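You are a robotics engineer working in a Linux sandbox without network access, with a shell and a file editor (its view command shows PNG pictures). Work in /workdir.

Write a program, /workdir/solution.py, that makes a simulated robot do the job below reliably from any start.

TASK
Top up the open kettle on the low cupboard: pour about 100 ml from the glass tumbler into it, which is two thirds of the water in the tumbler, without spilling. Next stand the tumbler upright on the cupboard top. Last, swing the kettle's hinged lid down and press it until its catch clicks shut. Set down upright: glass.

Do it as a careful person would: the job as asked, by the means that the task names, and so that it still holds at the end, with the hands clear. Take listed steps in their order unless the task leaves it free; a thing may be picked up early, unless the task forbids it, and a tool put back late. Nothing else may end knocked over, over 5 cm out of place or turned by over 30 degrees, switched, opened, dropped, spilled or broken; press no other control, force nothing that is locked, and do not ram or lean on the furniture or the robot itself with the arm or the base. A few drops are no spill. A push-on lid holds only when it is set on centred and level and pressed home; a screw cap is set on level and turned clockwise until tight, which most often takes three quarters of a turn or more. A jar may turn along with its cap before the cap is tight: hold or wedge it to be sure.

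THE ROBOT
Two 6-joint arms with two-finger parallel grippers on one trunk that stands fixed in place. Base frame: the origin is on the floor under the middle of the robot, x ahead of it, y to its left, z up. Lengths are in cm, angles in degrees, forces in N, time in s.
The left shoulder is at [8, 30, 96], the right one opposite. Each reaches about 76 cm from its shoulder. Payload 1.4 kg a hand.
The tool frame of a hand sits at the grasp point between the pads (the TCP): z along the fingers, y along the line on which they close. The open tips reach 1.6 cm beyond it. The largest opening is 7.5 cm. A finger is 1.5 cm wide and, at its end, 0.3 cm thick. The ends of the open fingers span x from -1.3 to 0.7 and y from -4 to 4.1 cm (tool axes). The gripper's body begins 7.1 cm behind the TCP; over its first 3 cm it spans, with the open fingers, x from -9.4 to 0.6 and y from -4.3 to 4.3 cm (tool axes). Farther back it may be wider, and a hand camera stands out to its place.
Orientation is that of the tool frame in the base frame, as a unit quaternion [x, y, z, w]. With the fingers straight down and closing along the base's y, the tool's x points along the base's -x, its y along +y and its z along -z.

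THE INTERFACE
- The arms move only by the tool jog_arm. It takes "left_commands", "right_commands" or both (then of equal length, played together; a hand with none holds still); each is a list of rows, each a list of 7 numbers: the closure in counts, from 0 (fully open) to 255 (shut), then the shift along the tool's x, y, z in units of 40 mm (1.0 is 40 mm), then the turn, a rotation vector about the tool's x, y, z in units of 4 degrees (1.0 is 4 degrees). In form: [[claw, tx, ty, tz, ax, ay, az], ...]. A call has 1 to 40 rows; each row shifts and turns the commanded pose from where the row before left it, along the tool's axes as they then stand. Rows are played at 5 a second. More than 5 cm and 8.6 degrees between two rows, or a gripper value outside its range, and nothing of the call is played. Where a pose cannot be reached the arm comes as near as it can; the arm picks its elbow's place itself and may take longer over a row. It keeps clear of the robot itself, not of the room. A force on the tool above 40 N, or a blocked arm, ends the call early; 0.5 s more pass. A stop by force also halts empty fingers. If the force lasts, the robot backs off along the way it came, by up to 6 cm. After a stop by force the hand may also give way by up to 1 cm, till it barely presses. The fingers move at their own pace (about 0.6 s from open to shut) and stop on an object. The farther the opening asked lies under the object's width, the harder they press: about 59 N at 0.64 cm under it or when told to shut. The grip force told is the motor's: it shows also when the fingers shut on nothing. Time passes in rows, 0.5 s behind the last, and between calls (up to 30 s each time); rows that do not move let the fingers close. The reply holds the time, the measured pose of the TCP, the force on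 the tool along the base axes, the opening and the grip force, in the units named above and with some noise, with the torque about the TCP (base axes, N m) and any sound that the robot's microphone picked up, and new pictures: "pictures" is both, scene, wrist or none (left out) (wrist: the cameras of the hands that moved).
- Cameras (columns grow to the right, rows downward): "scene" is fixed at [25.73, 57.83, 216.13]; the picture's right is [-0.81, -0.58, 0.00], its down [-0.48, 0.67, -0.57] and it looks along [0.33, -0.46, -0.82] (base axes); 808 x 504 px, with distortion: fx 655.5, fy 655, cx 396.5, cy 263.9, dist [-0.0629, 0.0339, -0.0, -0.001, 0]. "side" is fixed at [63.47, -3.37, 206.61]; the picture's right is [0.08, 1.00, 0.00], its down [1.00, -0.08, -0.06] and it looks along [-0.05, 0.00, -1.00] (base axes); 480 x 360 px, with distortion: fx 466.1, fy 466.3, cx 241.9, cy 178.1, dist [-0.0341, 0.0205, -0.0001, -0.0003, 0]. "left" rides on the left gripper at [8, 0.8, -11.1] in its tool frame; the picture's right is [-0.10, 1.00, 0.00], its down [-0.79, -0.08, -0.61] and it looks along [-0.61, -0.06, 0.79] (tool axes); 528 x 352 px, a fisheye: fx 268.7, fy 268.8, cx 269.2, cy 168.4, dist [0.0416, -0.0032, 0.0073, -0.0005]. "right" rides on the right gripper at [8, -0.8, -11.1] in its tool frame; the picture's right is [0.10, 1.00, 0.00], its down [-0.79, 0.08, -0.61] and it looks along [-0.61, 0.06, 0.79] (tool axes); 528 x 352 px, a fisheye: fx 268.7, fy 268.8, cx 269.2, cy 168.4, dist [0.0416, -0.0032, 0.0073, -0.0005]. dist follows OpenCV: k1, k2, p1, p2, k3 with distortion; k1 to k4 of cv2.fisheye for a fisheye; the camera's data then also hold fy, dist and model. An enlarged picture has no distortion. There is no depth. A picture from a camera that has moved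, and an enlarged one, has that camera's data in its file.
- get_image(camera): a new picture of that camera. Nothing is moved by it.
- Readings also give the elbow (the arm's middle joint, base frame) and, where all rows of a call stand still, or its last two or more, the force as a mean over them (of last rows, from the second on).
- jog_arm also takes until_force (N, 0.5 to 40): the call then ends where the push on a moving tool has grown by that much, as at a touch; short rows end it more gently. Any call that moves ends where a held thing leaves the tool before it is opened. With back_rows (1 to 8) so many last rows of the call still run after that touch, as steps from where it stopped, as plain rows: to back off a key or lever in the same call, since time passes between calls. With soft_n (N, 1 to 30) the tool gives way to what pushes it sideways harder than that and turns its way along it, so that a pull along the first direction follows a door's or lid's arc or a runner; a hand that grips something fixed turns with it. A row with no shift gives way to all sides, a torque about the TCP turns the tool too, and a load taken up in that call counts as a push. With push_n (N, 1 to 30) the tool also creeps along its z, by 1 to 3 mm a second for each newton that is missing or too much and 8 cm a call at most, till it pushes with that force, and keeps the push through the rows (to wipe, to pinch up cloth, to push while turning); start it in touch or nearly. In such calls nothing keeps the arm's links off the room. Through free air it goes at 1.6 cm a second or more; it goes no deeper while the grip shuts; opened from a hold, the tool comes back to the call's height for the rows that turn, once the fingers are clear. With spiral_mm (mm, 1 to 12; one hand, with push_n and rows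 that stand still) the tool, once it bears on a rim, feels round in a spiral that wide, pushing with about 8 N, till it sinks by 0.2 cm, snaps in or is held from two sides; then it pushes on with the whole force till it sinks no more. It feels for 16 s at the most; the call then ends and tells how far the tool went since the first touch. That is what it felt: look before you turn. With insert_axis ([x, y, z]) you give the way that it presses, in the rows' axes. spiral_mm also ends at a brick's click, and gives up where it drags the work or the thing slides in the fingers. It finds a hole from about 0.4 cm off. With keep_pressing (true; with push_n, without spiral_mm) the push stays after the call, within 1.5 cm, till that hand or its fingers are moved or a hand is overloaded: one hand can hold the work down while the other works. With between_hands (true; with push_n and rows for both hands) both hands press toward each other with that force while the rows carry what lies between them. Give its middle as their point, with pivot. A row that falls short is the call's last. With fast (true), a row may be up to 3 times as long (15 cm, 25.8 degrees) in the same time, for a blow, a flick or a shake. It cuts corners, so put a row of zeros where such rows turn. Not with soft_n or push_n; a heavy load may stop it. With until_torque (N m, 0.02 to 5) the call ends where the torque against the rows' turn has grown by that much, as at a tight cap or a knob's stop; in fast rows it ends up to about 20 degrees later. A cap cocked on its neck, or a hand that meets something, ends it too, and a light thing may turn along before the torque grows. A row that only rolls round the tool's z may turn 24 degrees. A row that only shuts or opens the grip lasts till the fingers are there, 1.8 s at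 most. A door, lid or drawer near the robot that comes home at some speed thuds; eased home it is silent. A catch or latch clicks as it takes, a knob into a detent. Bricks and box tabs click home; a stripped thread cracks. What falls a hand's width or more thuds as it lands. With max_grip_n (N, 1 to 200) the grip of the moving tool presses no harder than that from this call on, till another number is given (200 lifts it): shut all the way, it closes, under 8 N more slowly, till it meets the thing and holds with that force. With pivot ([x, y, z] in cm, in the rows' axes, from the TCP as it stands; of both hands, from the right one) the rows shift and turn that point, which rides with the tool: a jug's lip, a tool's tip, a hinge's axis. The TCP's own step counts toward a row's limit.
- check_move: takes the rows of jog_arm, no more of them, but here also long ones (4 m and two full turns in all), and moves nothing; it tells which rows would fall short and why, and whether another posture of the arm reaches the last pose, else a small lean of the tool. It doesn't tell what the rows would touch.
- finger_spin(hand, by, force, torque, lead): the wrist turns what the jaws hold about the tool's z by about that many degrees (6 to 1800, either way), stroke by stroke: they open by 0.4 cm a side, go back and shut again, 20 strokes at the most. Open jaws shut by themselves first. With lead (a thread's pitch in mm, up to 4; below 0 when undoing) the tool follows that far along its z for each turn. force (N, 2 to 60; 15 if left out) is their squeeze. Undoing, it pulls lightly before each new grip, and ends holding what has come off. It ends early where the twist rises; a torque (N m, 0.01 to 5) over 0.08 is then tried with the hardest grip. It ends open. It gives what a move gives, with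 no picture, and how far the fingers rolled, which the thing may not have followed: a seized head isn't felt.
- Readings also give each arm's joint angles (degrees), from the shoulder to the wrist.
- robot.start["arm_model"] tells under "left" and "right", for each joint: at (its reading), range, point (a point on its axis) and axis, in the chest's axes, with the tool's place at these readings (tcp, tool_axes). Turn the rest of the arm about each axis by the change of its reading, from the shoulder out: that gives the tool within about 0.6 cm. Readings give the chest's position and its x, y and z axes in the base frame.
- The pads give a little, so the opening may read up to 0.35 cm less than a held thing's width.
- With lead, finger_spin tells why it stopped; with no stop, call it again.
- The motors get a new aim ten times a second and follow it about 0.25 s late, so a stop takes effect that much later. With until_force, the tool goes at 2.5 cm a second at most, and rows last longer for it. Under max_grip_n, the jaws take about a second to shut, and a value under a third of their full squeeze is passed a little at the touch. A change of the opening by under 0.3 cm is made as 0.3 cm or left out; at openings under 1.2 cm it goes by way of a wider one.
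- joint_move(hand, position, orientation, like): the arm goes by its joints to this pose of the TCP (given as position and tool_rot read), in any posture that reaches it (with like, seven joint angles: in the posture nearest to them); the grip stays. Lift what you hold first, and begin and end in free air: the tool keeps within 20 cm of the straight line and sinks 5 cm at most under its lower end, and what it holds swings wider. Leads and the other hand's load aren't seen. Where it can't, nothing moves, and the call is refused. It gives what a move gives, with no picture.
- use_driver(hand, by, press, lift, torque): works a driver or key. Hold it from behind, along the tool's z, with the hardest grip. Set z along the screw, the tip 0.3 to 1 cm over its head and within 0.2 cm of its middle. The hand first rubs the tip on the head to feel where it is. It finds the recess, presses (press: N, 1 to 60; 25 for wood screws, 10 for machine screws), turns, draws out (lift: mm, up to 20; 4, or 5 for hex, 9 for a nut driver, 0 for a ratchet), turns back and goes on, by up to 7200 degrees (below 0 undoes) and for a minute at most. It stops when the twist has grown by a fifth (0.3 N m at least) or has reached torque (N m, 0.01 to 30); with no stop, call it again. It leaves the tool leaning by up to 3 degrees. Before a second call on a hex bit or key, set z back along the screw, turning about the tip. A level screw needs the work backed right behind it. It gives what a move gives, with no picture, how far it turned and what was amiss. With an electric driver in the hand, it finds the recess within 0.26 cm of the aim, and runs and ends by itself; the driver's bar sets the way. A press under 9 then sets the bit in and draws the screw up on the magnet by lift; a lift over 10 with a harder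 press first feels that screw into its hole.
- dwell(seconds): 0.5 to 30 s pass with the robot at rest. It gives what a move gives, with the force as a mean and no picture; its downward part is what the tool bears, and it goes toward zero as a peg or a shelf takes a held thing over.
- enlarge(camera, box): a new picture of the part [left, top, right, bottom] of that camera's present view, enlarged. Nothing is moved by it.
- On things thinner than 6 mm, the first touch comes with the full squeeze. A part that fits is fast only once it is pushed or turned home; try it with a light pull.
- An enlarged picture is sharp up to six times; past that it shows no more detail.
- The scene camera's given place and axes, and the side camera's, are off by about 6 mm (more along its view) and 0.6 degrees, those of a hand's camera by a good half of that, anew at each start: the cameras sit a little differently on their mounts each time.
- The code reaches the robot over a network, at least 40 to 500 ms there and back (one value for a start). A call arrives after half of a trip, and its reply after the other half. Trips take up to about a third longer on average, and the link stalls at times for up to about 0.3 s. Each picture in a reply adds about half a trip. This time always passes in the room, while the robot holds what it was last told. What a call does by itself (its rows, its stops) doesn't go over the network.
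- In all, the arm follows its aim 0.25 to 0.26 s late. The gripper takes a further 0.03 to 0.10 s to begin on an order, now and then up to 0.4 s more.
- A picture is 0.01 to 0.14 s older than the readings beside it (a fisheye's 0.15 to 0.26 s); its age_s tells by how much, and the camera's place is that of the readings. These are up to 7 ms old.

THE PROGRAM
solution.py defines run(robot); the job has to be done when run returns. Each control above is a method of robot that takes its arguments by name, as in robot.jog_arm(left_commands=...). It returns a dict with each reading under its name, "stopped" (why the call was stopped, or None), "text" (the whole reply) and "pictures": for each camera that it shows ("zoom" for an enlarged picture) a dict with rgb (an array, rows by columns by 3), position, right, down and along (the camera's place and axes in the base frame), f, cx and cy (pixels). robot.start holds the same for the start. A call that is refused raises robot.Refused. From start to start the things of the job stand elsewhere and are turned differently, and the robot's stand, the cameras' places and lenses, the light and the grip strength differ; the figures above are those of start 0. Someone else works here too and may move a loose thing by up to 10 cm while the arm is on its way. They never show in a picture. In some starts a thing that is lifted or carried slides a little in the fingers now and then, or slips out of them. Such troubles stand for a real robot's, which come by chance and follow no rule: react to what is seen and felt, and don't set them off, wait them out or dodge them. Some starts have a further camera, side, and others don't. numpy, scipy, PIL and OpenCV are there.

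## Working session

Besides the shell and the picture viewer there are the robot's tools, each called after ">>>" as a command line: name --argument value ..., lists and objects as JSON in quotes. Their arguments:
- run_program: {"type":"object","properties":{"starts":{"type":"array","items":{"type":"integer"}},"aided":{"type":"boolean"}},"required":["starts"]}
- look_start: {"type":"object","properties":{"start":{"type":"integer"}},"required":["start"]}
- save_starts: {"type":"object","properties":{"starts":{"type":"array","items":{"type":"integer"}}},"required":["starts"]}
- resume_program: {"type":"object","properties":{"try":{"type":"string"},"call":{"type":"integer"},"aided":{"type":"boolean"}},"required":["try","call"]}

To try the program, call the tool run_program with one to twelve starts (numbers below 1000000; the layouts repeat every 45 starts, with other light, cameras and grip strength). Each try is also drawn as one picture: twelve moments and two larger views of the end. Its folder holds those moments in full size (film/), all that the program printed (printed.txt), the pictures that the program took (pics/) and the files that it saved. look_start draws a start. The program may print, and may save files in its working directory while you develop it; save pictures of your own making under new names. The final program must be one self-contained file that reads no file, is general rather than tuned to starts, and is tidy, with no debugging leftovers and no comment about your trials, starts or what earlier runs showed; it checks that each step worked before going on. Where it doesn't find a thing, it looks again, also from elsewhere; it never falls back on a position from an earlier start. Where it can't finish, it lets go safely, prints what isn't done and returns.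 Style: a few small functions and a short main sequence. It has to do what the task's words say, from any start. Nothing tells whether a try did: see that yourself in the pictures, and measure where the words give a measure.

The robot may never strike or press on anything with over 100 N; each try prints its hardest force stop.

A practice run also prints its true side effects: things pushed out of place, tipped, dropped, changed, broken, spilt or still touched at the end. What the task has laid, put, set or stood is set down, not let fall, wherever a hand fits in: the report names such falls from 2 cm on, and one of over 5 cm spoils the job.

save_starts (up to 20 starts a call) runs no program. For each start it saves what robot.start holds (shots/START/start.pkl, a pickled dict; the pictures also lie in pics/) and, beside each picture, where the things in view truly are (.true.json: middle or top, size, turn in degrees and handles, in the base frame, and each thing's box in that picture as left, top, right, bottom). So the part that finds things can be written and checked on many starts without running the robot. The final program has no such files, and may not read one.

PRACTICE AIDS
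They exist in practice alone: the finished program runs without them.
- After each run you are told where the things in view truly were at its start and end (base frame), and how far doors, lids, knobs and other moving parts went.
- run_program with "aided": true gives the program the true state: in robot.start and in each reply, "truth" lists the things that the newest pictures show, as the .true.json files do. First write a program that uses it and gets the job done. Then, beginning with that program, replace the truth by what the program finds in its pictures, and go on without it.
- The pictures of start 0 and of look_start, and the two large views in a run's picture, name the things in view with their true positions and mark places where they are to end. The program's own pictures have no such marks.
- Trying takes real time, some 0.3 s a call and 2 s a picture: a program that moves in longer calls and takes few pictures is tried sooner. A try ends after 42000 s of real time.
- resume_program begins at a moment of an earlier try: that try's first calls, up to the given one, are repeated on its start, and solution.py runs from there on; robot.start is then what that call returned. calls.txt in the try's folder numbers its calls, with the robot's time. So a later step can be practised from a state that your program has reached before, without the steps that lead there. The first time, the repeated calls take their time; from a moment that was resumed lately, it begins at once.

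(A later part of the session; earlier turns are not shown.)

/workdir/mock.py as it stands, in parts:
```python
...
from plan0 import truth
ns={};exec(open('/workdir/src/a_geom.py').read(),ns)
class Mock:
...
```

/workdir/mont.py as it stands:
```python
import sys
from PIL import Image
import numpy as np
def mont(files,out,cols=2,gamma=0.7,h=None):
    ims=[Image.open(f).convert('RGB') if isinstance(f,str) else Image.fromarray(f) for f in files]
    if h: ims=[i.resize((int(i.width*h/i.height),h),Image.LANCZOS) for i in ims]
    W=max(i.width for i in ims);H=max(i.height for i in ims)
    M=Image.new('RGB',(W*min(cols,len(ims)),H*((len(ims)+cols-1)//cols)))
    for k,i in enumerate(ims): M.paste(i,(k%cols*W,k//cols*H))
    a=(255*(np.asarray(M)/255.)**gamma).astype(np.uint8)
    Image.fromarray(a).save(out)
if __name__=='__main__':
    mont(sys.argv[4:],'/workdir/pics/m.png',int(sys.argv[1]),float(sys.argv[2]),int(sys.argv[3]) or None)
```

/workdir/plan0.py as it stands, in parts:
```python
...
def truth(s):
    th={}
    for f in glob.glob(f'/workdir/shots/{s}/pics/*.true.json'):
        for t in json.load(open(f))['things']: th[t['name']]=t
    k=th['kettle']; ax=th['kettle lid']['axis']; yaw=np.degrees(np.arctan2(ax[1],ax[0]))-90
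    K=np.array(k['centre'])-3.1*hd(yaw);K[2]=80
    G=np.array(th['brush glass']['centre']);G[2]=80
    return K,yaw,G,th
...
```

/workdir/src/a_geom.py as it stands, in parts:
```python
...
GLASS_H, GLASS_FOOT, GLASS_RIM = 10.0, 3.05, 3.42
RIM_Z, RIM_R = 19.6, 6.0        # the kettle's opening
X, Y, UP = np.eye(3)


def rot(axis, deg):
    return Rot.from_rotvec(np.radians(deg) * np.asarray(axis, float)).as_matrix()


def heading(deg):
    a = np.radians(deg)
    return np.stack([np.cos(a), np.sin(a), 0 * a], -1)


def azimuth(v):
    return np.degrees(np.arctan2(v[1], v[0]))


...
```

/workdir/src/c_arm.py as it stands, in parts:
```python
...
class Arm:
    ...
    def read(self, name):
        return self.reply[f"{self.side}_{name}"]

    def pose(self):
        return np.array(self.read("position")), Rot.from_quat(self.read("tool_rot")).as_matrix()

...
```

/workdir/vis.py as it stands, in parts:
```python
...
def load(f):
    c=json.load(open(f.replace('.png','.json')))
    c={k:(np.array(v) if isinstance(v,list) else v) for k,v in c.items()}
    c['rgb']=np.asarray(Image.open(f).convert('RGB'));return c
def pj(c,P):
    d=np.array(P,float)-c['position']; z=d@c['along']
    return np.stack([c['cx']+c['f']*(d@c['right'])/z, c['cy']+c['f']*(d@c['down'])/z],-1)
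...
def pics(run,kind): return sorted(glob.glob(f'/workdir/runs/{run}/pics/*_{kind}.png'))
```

View /workdir/pics/m1.png

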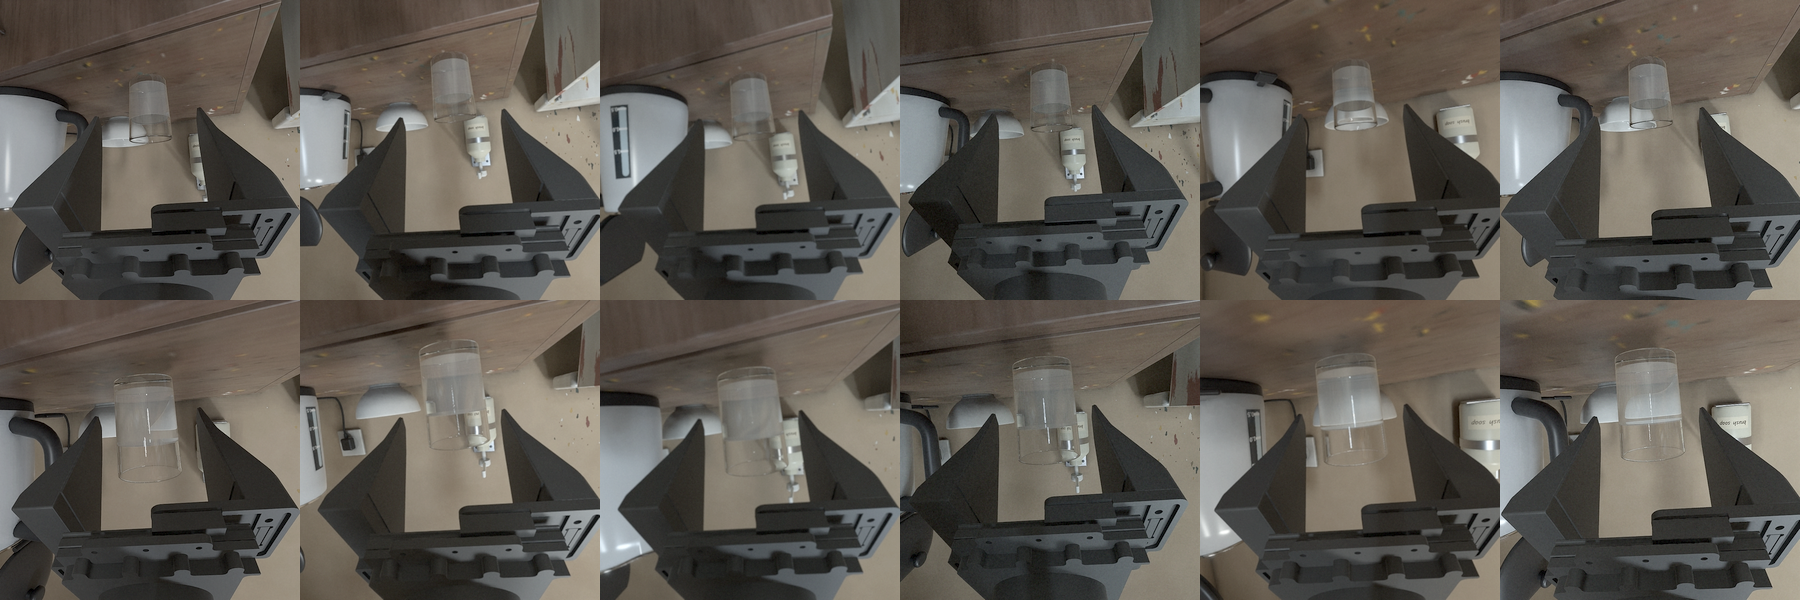

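View /workdir/pics/m2.png

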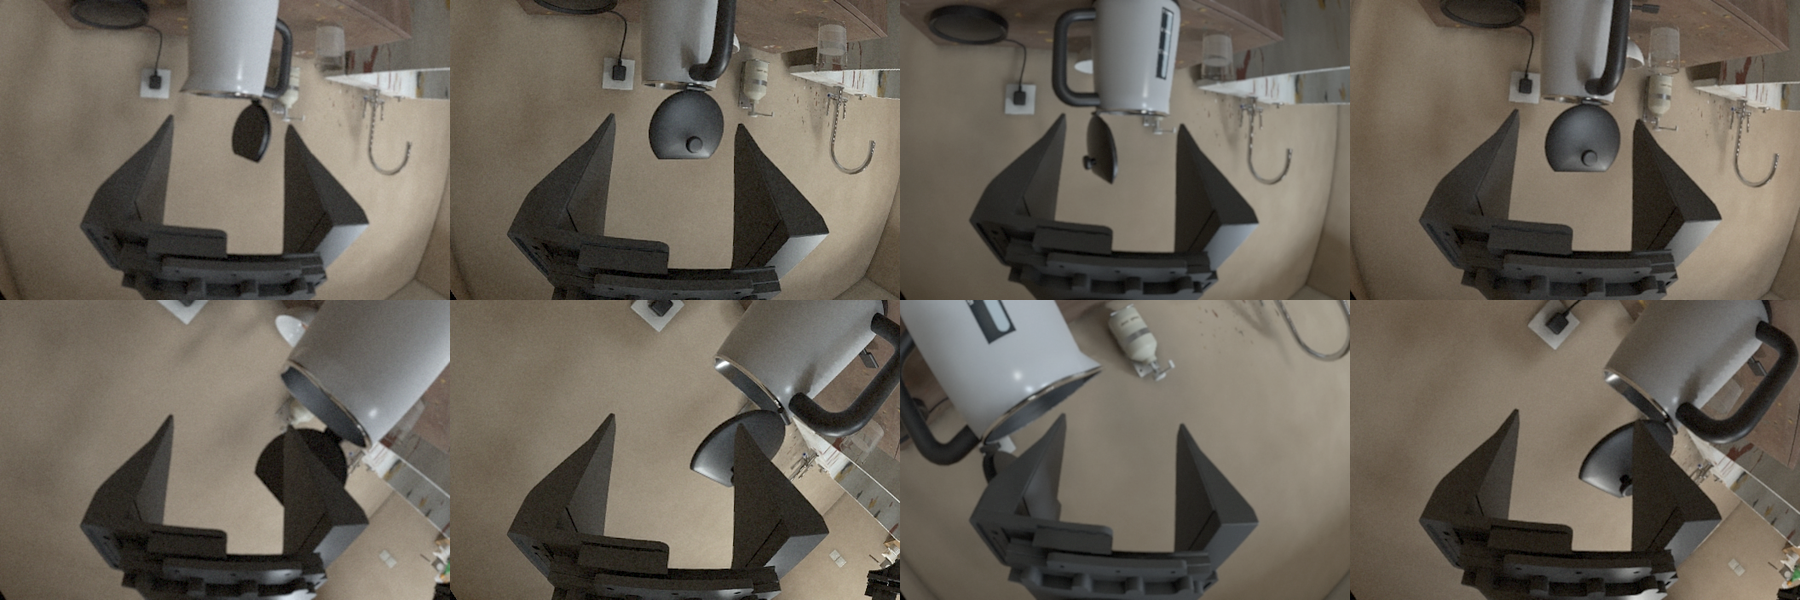

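```bash
cd /workdir; ls -l --time-style=full-iso runs/007_start0/pics/*.png | awk '{print substr($7,1,8), $9}' | sed 's#runs/007_start0/pics/##' | awk 'NR%6==0' | tr '\n' ';'; echo; ls runs/008_start0/pics/*.png | xargs -n1 basename | tr '\n' ' '; cat runs/008_start0/printed.txt | cut -c1-250; tail -12 runs/008_start0/calls.txt; python3 -c "
from vis import *
r='runs/007_start0/pics/'
mont([r+n+'_zoom.png' for n in ('080','085','090','095','100','105','110','115')],'pics/m1.png',4,.7,420)
mont(pics('008_start0','zoom')+pics('008_start0','right')[-4:],'pics/m2.png',3,.7,400)
"
```

```text
00:00:00 005_zoom.png;00:00:00 019_zoom.png;00:00:00 033_left.png;00:00:00 052_right.png;00:00:00 065_right.png;00:00:00 084_right.png;00:00:00 098_right.png;00:00:00 110_zoom.png;00:00:00 126_right.png;00:00:00 140_right.png;
073_right.png 086_right.png 088_right.png 089_zoom.png 091_right.png 092_zoom.png 095_right.png 096_zoom.png 097_zoom.png pre r t 98.9 p [ 54.45 -26.27 104.34] miss [-0.2  0.  -0.1 -0.1  0.1  0.2] lead [ 0.3  0.1  4.9  0.2 -9.  -0.2] Fz -4.3 w 6.57  [([53.8, -26.4, 105.9], 3)] 
ready r t 111.8 p [ 66.   -24.22 104.38] miss [ 0.1  0.  -0.2  0.1  0.1  0.1] lead [ 0.8  0.2  4.6  0.6 -7.9 -0.1] Fz -4.4 w 6.48  [([65.7, -23.5, 105.5], 37)] 
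end r t 114.3 p [ 66.16 -24.12 104.89] miss [-0.1 -0.1 -0.7 -0.3  1.1 -0.2] lead [ 0.8  0.2  4.6  0.6 -7.9 -0.1] Fz -3.3 w 6.48  [([65.9, -23.1, 105.4], 66)] 
held r t 117.2 p [ 66.17 -24.11 104.93] miss [-0.1 -0.1 -0.7 -0.3  1.2 -0.3] lead [ 0.8  0.2  4.6  0.6 -7.9 -0.1] Fz -4.7 w 6.48  [([65.9, -23.1, 105.4], 66)] 
upright r t 123.0 p [ 66.65 -23.88 105.38] miss [-0.6 -0.3 -1.2 -0.   1.2  0. ] lead [ 0.8  0.2  4.6  0.6 -7.9 -0.1] Fz -1.6 w 6.48  [([66.0, -23.8, 107.0], 6)] 
65 109.4 s jog_arm
66 110.6 s jog_arm
67 111.8 s jog_arm
68 114.3 s jog_arm
69 114.8 s enlarge
70 116.1 s jog_arm
71 117.2 s jog_arm
72 117.7 s enlarge
73 121.8 s jog_arm
74 123.0 s jog_arm
75 123.4 s enlarge
76 123.8 s enlarge
```

View /workdir/pics/m1.png

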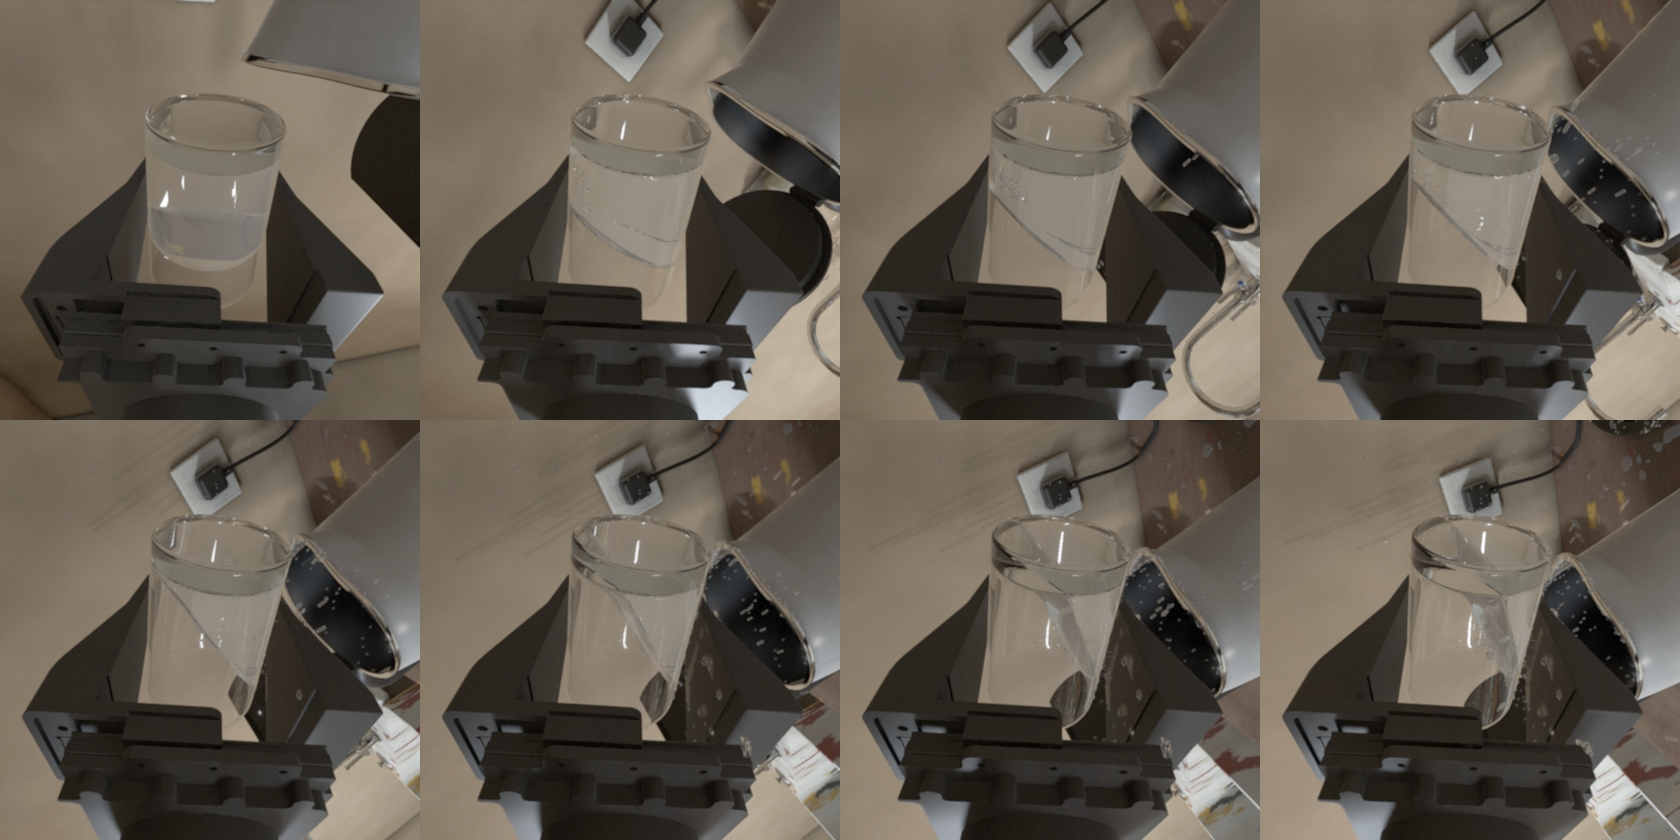

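View /workdir/pics/m2.png

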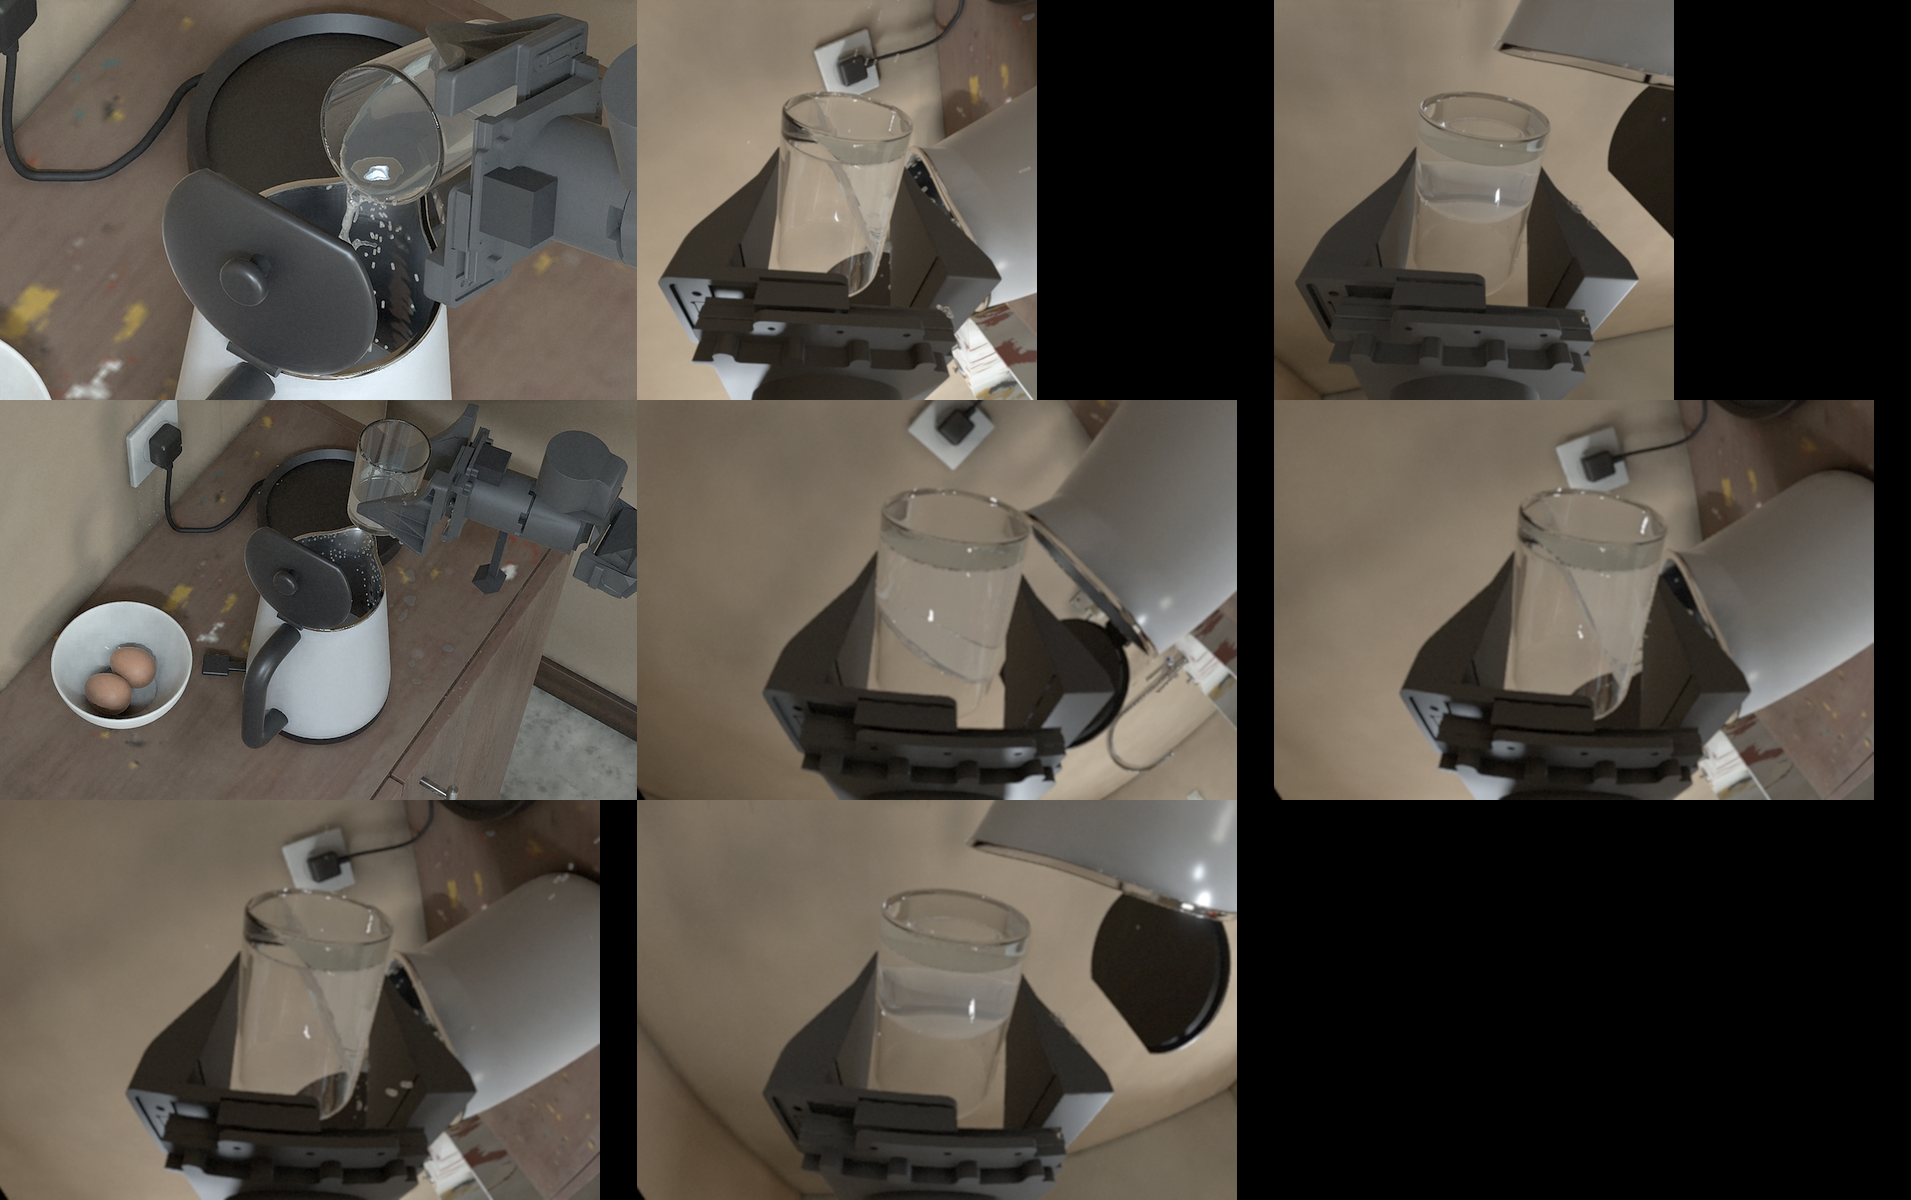

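```bash
cd /workdir
python3 -c "
from plan0 import *
for s in range(35):
    K,yaw,G,th=truth(s);C=th['low cupboard top']['top']
    print(s,'edge %.1f cy %.0f'%(C[0]-19.5,C[1]),'K %.0f %.0f'%(K[0],K[1]),'yaw %.0f'%yaw,'G %.0f %.0f'%(G[0],G[1]),'| K-edge %.0f, rK %.0f'%(K[0]-C[0]+19.5,np.hypot(K[0]-6,K[1]+30)))
"
cat > src/b_vision.py <<'E'


# ---------------------------------------------------------------- seeing
def project(view, pts):
    """Where a picture shows points: column + i * row."""
    d = (pts - np.asarray(view["position"])) @ np.array([view["right"], view["down"], view["along"]]).T
    ray = d[..., 0] + 1j * d[..., 1]
    angle = np.minimum(np.arctan2(abs(ray), d[..., 2]), 1.4)
    r = angle if view.get("model") == "fisheye" else np.tan(angle)
    k = view.get("dist", (0, 0))
    return view["cx"] + 1j * view["cy"] + view["f"] * r * (1 + k[0] * r ** 2 + k[1] * r ** 4) * ray / (abs(ray) + 1e-9)


def edge_map(view):
    """The direction (as a doubled angle) and clarity of the edge at each pixel."""
    light = cv2.GaussianBlur(np.log(view["rgb"].astype(np.float32) + 15), (0, 0), 1)
    slope = cv2.Sobel(light, -1, 1, 0) + 1j * cv2.Sobel(light, -1, 0, 1)
    power = (abs(slope) ** 2).mean(-1)
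    along = -(slope ** 2).mean(-1) / (power + 8 * np.median(power) + .002)
    return np.dstack([along.real, along.imag]).astype(np.float32)


def match(view, edges, lines):
    """How well short lines (..., n, 2, 3) lie on the picture's edges: 0 by chance, 1 at best."""
    a, b = np.moveaxis(project(view, lines), -1, 0)
    mid = ((a + b) / 2).astype(np.complex64).reshape(-1, a.shape[-1])
    found = cv2.remap(edges, mid.real.copy(), mid.imag.copy(), cv2.INTER_LINEAR).reshape(*a.shape, 2)
    way = (b - a) ** 2 / (abs(b - a) ** 2 + 1e-9)
    return (found[..., 0] * way.real + found[..., 1] * way.imag).mean(-1)


def fit(view, outline, pose, middle, spread):
    """Searches round a pose for the one whose outline matches best. Gives the pose and its match.

    spread says how far off the pose may be: along x, y, z and, about the thing's middle, round x, y, z."""
    rng, edges, spread = np.random.default_rng(0), edge_map(view), np.array(spread, float)
    middle = middle * UP
    centre = pose[0] + pose[1] @ middle
    per_cm = abs(project(view, centre + view["right"]) - project(view, centre))

    def posed(change):
        R = rot(change[..., 3:], 1) @ pose[1]
        return centre + change[..., :3] - R @ middle, R

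    tries, best = rng.normal(size=(3000, 6)) * spread, np.zeros(6)
    for blur in np.geomspace(.45, .04, 14):
        p, R = posed(best)
        lines = outline((view["position"] - p) @ R)
        p, R = posed(tries)
        lines = (lines.reshape(-1, 3) @ R.swapaxes(1, 2) + p[:, None]).reshape(len(p), -1, 2, 3)
        score = match(view, cv2.GaussianBlur(edges, (0, 0), max(blur * per_cm, .7)), lines)
        order = np.argsort(.004 * ((tries / (spread + 1e-9)) ** 2).sum(1) - score)[:50]
        elite, best = tries[order], tries[order[0]]
        a, b, c = elite[rng.integers(50, size=(3, 550))]
        tries = np.vstack([elite, a + rng.random((550, 1)) * (b - c) + .2 * blur * spread * rng.normal(size=a.shape)])
    return posed(best), score[order[0]]


def strokes(*curves):
    return np.concatenate([np.stack([c[:-1], c[1:]], 1) for c in curves])


def ring(z, radius, start=0, sweep=360):
    return radius * heading(start + np.linspace(0, sweep, 1 + round(sweep / 12))) + z * UP


def flanks(eye, low, high):
    """The two sides of a cone between (z, radius) low and high, as seen from the eye."""
    z, r = np.linspace(low, high, 15).T
    slope = (high[1] - low[1]) / (high[0] - low[0])
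    half = np.degrees(np.arccos(np.clip((r[0] + slope * (eye[2] - z[0])) / np.hypot(*eye[:2]), -1, 1)))
    return [r[:, None] * heading(azimuth(eye) + way * half) + z[:, None] * UP for way in (-1, 1)]


def glass_outline(eye):
    near = azimuth(eye) - 72, 144
    return strokes(ring(GLASS_H, GLASS_RIM - .08), ring(0, GLASS_FOOT, *near), ring(FLOOR, BORE[0], *near),
                   *flanks(eye, (0, GLASS_FOOT), (GLASS_H, GLASS_RIM)))


def kettle_outline(eye):
    turn = np.linspace(-180, 180, 31)
    rim = (RIM_R + 1.8 * np.exp(-((abs(turn) - 180) / 17) ** 2))[:, None] * heading(turn) + RIM_Z * UP
    lid = np.maximum(ring(.4, 5.9) - 6.2 * X, [-11.2, -9, 0]) @ rot(Y, LID_OPEN).T + HINGE
    grip = np.array([[7, 0, 17.6], [9, 0, 17.6], [11, 0, 17.4], [12.4, 0, 16.3], [12.9, 0, 14.5], [12.9, 0, 12],
                     [12.9, 0, 9.5], [12.9, 0, 7], [12.3, 0, 5.3], [10.8, 0, 4.6], [8.5, 0, 4.6]])
    beside = np.cross(np.gradient(grip, axis=0), grip - eye)
    beside *= 1.1 / np.linalg.norm(beside, axis=1, keepdims=True)
    return strokes(rim, lid, grip + beside, grip - beside, ring(1.6, 7.8, azimuth(eye) - 84, 168),
                   *flanks(eye, (3, 7.8), (18, 6.2)))
E
python3 - <<'E'
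s=open('/workdir/src/a_geom.py').read()
s=s.replace("X, Y, UP = np.eye(3)\n","FLOOR, BORE = 1.0, (2.87, 3.22)\nHINGE, LID_OPEN = np.array([6.2, 0, 19.9]), 82\nX, Y, UP = np.eye(3)\n")
open('/workdir/src/a_geom.py','w').write(s)
E
cat > vt.py <<'E'
from vis import *
from plan0 import truth
import time
for f in ('a_geom','b_vision'): exec(open(f'/workdir/src/{f}.py').read())
def draw(view,lines,pose=None,col=(0,255,0),im=None,k=1):
    if im is None: im=cv2.resize((255*(view['rgb']/255.)**.7).astype(np.uint8),None,fx=k,fy=k,interpolation=cv2.INTER_CUBIC)
    if callable(lines): lines=lines((view['position']-pose[0])@pose[1])
    if pose is not None: lines=lines@pose[1].T+pose[0]
    for a,b in (project(view,lines)+.5+.5j)*k-.5-.5j:
        a,b=a+.25*(b-a),a+.75*(b-a)
        cv2.line(im,(int(a.real*16),int(a.imag*16)),(int(b.real*16),int(b.imag*16)),col,1,cv2.LINE_AA,4)
    return im
def crop(view,im,P,m,k=1):
    c=project(view,np.array(P,float))*k;s=abs(project(view,np.array(P,float)+view['right'])-c/k)*k*m
    return cv2.getRectSubPix(im,(int(2*s),int(2*s)),(c.real,c.imag))
def log(run): return pickle.load(open(f'/workdir/runs/{run}/log.pkl','rb'))
E
python3 -c "
from vt import *
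ims=[]
for s in (1,4,6,7,13,19):
    K,yaw,G,th=truth(s);v=load(pics(f'010_start{s}','zoom')[0]);t=time.time()
    k,sc=fit(v,kettle_outline,(K,rot(UP,yaw)),14,[1.5,1.5,0,0,0,5]);t=time.time()-t
    g,sg=fit(v,glass_outline,(G,np.eye(3)),5,[1.5,1.5,0,0,0,0])
    print(s,(k[0]-K).round(2),round(azimuth(k[1][:,0])-yaw,1),round(sc,2),(g[0]-G).round(2),round(sg,2),round(t,1))
    ims.append(draw(v,glass_outline,g,im=draw(v,kettle_outline,k)))
mont(ims,'pics/m.png',3,1)
"
```

```text
0 edge 55.3 cy -10 K 67 -15 yaw 90 G 66 6 | K-edge 12, rK 63
1 edge 55.3 cy -10 K 62 -12 yaw 83 G 65 13 | K-edge 7, rK 59
2 edge 55.3 cy -5 K 65 -2 yaw -88 G 62 13 | K-edge 10, rK 65
3 edge 50.3 cy -5 K 61 -11 yaw 88 G 56 18 | K-edge 11, rK 58
4 edge 50.3 cy -10 K 60 -12 yaw 83 G 53 11 | K-edge 10, rK 57
5 edge 55.3 cy -5 K 67 -10 yaw 90 G 65 12 | K-edge 12, rK 64
6 edge 50.3 cy -5 K 61 -11 yaw -183 G 56 23 | K-edge 11, rK 59
7 edge 60.3 cy -10 K 67 -3 yaw -94 G 68 17 | K-edge 7, rK 67
8 edge 60.3 cy -5 K 70 -8 yaw 88 G 68 21 | K-edge 10, rK 68
9 edge 50.3 cy -5 K 58 -7 yaw 74 G 63 17 | K-edge 8, rK 57
1 [-0.17  0.33  0.  ] 0.2 0.48 [-0.23  0.59  0.  ] 0.63 0.4
4 [ 1.01 -0.88  0.  ] -2.2 0.61 [ 1.29 -0.63  0.  ] 0.64 0.3
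6 [0.4  1.26 0.  ] 361.0 0.5 [-0.13  1.55  0.  ] 0.63 0.3
7 [-1.61 -0.74  0.  ] -1.0 0.44 [-1.48 -0.47  0.  ] 0.66 0.3
13 [-0.04 -0.68  0.  ] -2.1 0.48 [ 0.25 -0.71  0.  ] 0.67 0.3
19 [ 0.84 -0.55  0.  ] 356.9 0.54 [ 0.8  -0.45  0.  ] 0.74 0.3Traceback (most recent call last):
  File "<string>", line 4, in <module>
    K,yaw,G,th=truth(s);C=th['low cupboard top']['top']
                          ~~^^^^^^^^^^^^^^^^^^^^
KeyError: 'low cupboard top'
```

View /workdir/pics/m.png

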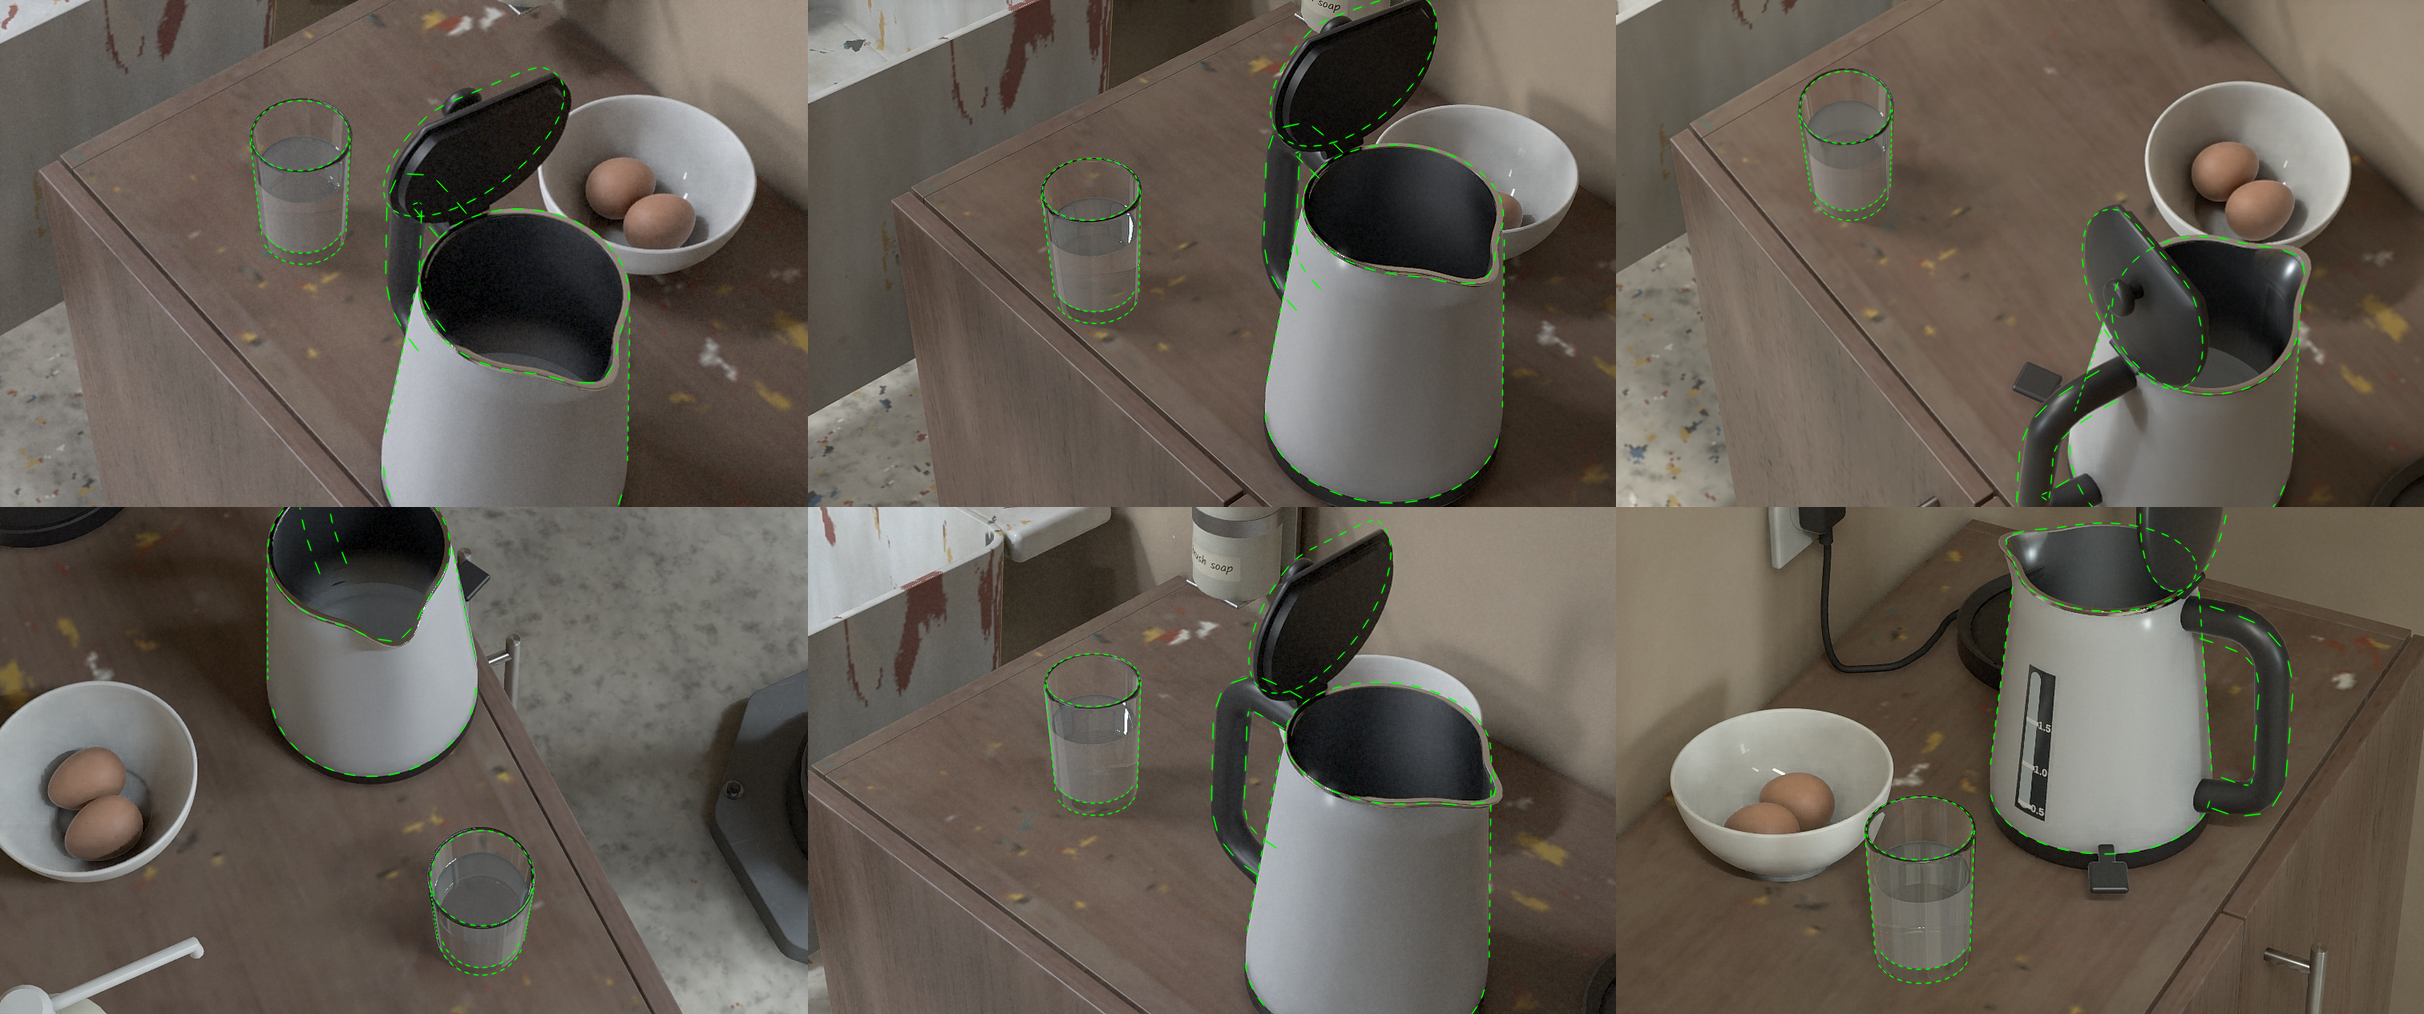

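```bash
cd /workdir; cat > tune.py <<'E'
from vt import *
from scipy.optimize import minimize
P=dict(rr=6.,rz=19.6,sp=1.8,sw=17.,lz=.1,lr=5.9,lc=6.2,cut=11.2,h1=17.9,h2=12.9,h3=4.6,hr=1.1,hs=0.,fz=1.6,fr=7.8,r3=7.8,r18=6.2,ct=2.5,cb=2.,hb=12.9)
def ko(P):
  def f(eye):
    turn = np.linspace(-180, 180, 31)
    rim = (P['rr'] + P['sp'] * np.exp(-((abs(turn) - 180) / P['sw']) ** 2))[:, None] * heading(turn) + P['rz'] * UP
    lid = np.maximum(ring(P['lz'], P['lr']) - P['lc'] * X, [-P['cut'], -9, -9]) @ rot(Y, LID_OPEN).T + HINGE
    h1,h2,h3,ct,cb,hb=[P[k] for k in 'h1 h2 h3 ct cb hb'.split()]
    xz=[(7.5,h1+P['hs']),(9,h1+P['hs']/2),(h2-ct,h1),(h2-.3*ct,h1-.3*ct),(h2,h1-ct),(h2,13),(.5*(h2+hb),11),(hb,9),(hb,h3+cb),(hb-.3*cb,h3+.3*cb),(hb-cb,h3),(8.5,h3)]
    grip=np.insert(np.array(xz),1,0,1)
    beside = np.cross(np.gradient(grip, axis=0), grip - eye)
    beside *= P['hr'] / np.linalg.norm(beside, axis=1, keepdims=True)
    return strokes(rim, lid, grip + beside, grip - beside, ring(P['fz'], P['fr'], azimuth(eye) - 84, 168),*flanks(eye, (3, P['r3']), (18, P['r18'])))
  return f
D=[]
for s in (1,4,6,7,13,14,19,25):
    K,yaw,G,th=truth(s)
    for f,sp in [(pics(f'010_start{s}','zoom')[0],[1,1,.4,.3,.3,3]),(pics(f'010_start{s}','right')[1],[1.5,1.5,1.5,3,3,4])]:
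        v=load(f);e=edge_map(v);pc=abs(project(v,K+14*UP+v['right'])-project(v,K+14*UP))
        D.append([v,cv2.GaussianBlur(e,(0,0),max(.8,.1*pc)),(K,rot(UP,yaw)),sp,(K,rot(UP,yaw))])
def tot(P):
    f=ko(P);return np.mean([match(v,e,f((v['position']-p[0])@p[1])@p[1].T+p[0]) for v,e,p,_,_ in D])
for it in range(5):
    for d in D: d[2],sc=fit(d[0],ko(P),d[4],14,d[3])
    for rep in range(2):
      for k in P:
        if k=='rz':continue
        st=2 if k=='sw' else .05
        c=[P[k]+st*j for j in range(-8,9)];P[k]=round(c[np.argmax([tot({**P,k:x}) for x in c])],2)
    print(round(tot(P),3),P)
ims=[]
for v,e,p,_,p0 in D:
    if v['rgb'].shape[1]<600: ims.append(crop(v,draw(v,ko(P),p,k=2),p[0]+16*UP,19,2));print((p[0]+p[1]@(14*UP)-p0[0]-14*UP).round(1),Rot.from_matrix(p[1]@p0[1].T).as_rotvec(degrees=True).round(1))
mont(ims,'pics/m.png',4,1,420)
E
python3 tune.py | tail -10
```

```text
0.576 {'rr': 5.95, 'rz': 19.6, 'sp': 1.8, 'sw': 17.0, 'lz': 0.1, 'lr': 5.9, 'lc': 6.3, 'cut': 10.6, 'h1': 18.05, 'h2': 12.55, 'h3': 4.7, 'hr': 1.1, 'hs': 0.05, 'fz': 1.75, 'fr': 7.85, 'r3': 7.85, 'r18': 6.2, 'ct': 2.35, 'cb': 1.9, 'hb': 12.9}
0.576 {'rr': 5.95, 'rz': 19.6, 'sp': 1.8, 'sw': 17.0, 'lz': 0.05, 'lr': 5.9, 'lc': 6.3, 'cut': 10.6, 'h1': 18.05, 'h2': 12.5, 'h3': 4.7, 'hr': 1.1, 'hs': 0.05, 'fz': 1.75, 'fr': 7.85, 'r3': 7.85, 'r18': 6.2, 'ct': 2.3, 'cb': 1.95, 'hb': 12.85}
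[ 0.2 -0.  -0.5] [-0.8  1.1 -1.3]
[ 0.2  1.  -1.9] [0.5 3.2 0.6]
[-0.8 -0.1 -1.9] [-0.5  1.7  1.6]
[0.6 1.1 2.3] [-0.8 -1.8  1.8]
[ 0.2 -0.3  0. ] [ 3.   1.8 -3.5]
[1.1 0.2 2.8] [ 2.  -3.6 -3.2]
[0.3 0.2 0.2] [ 0.9 -0.8  0.7]
[0.4 0.1 2.1] [ 4.6 -0.8 -4.8]
```

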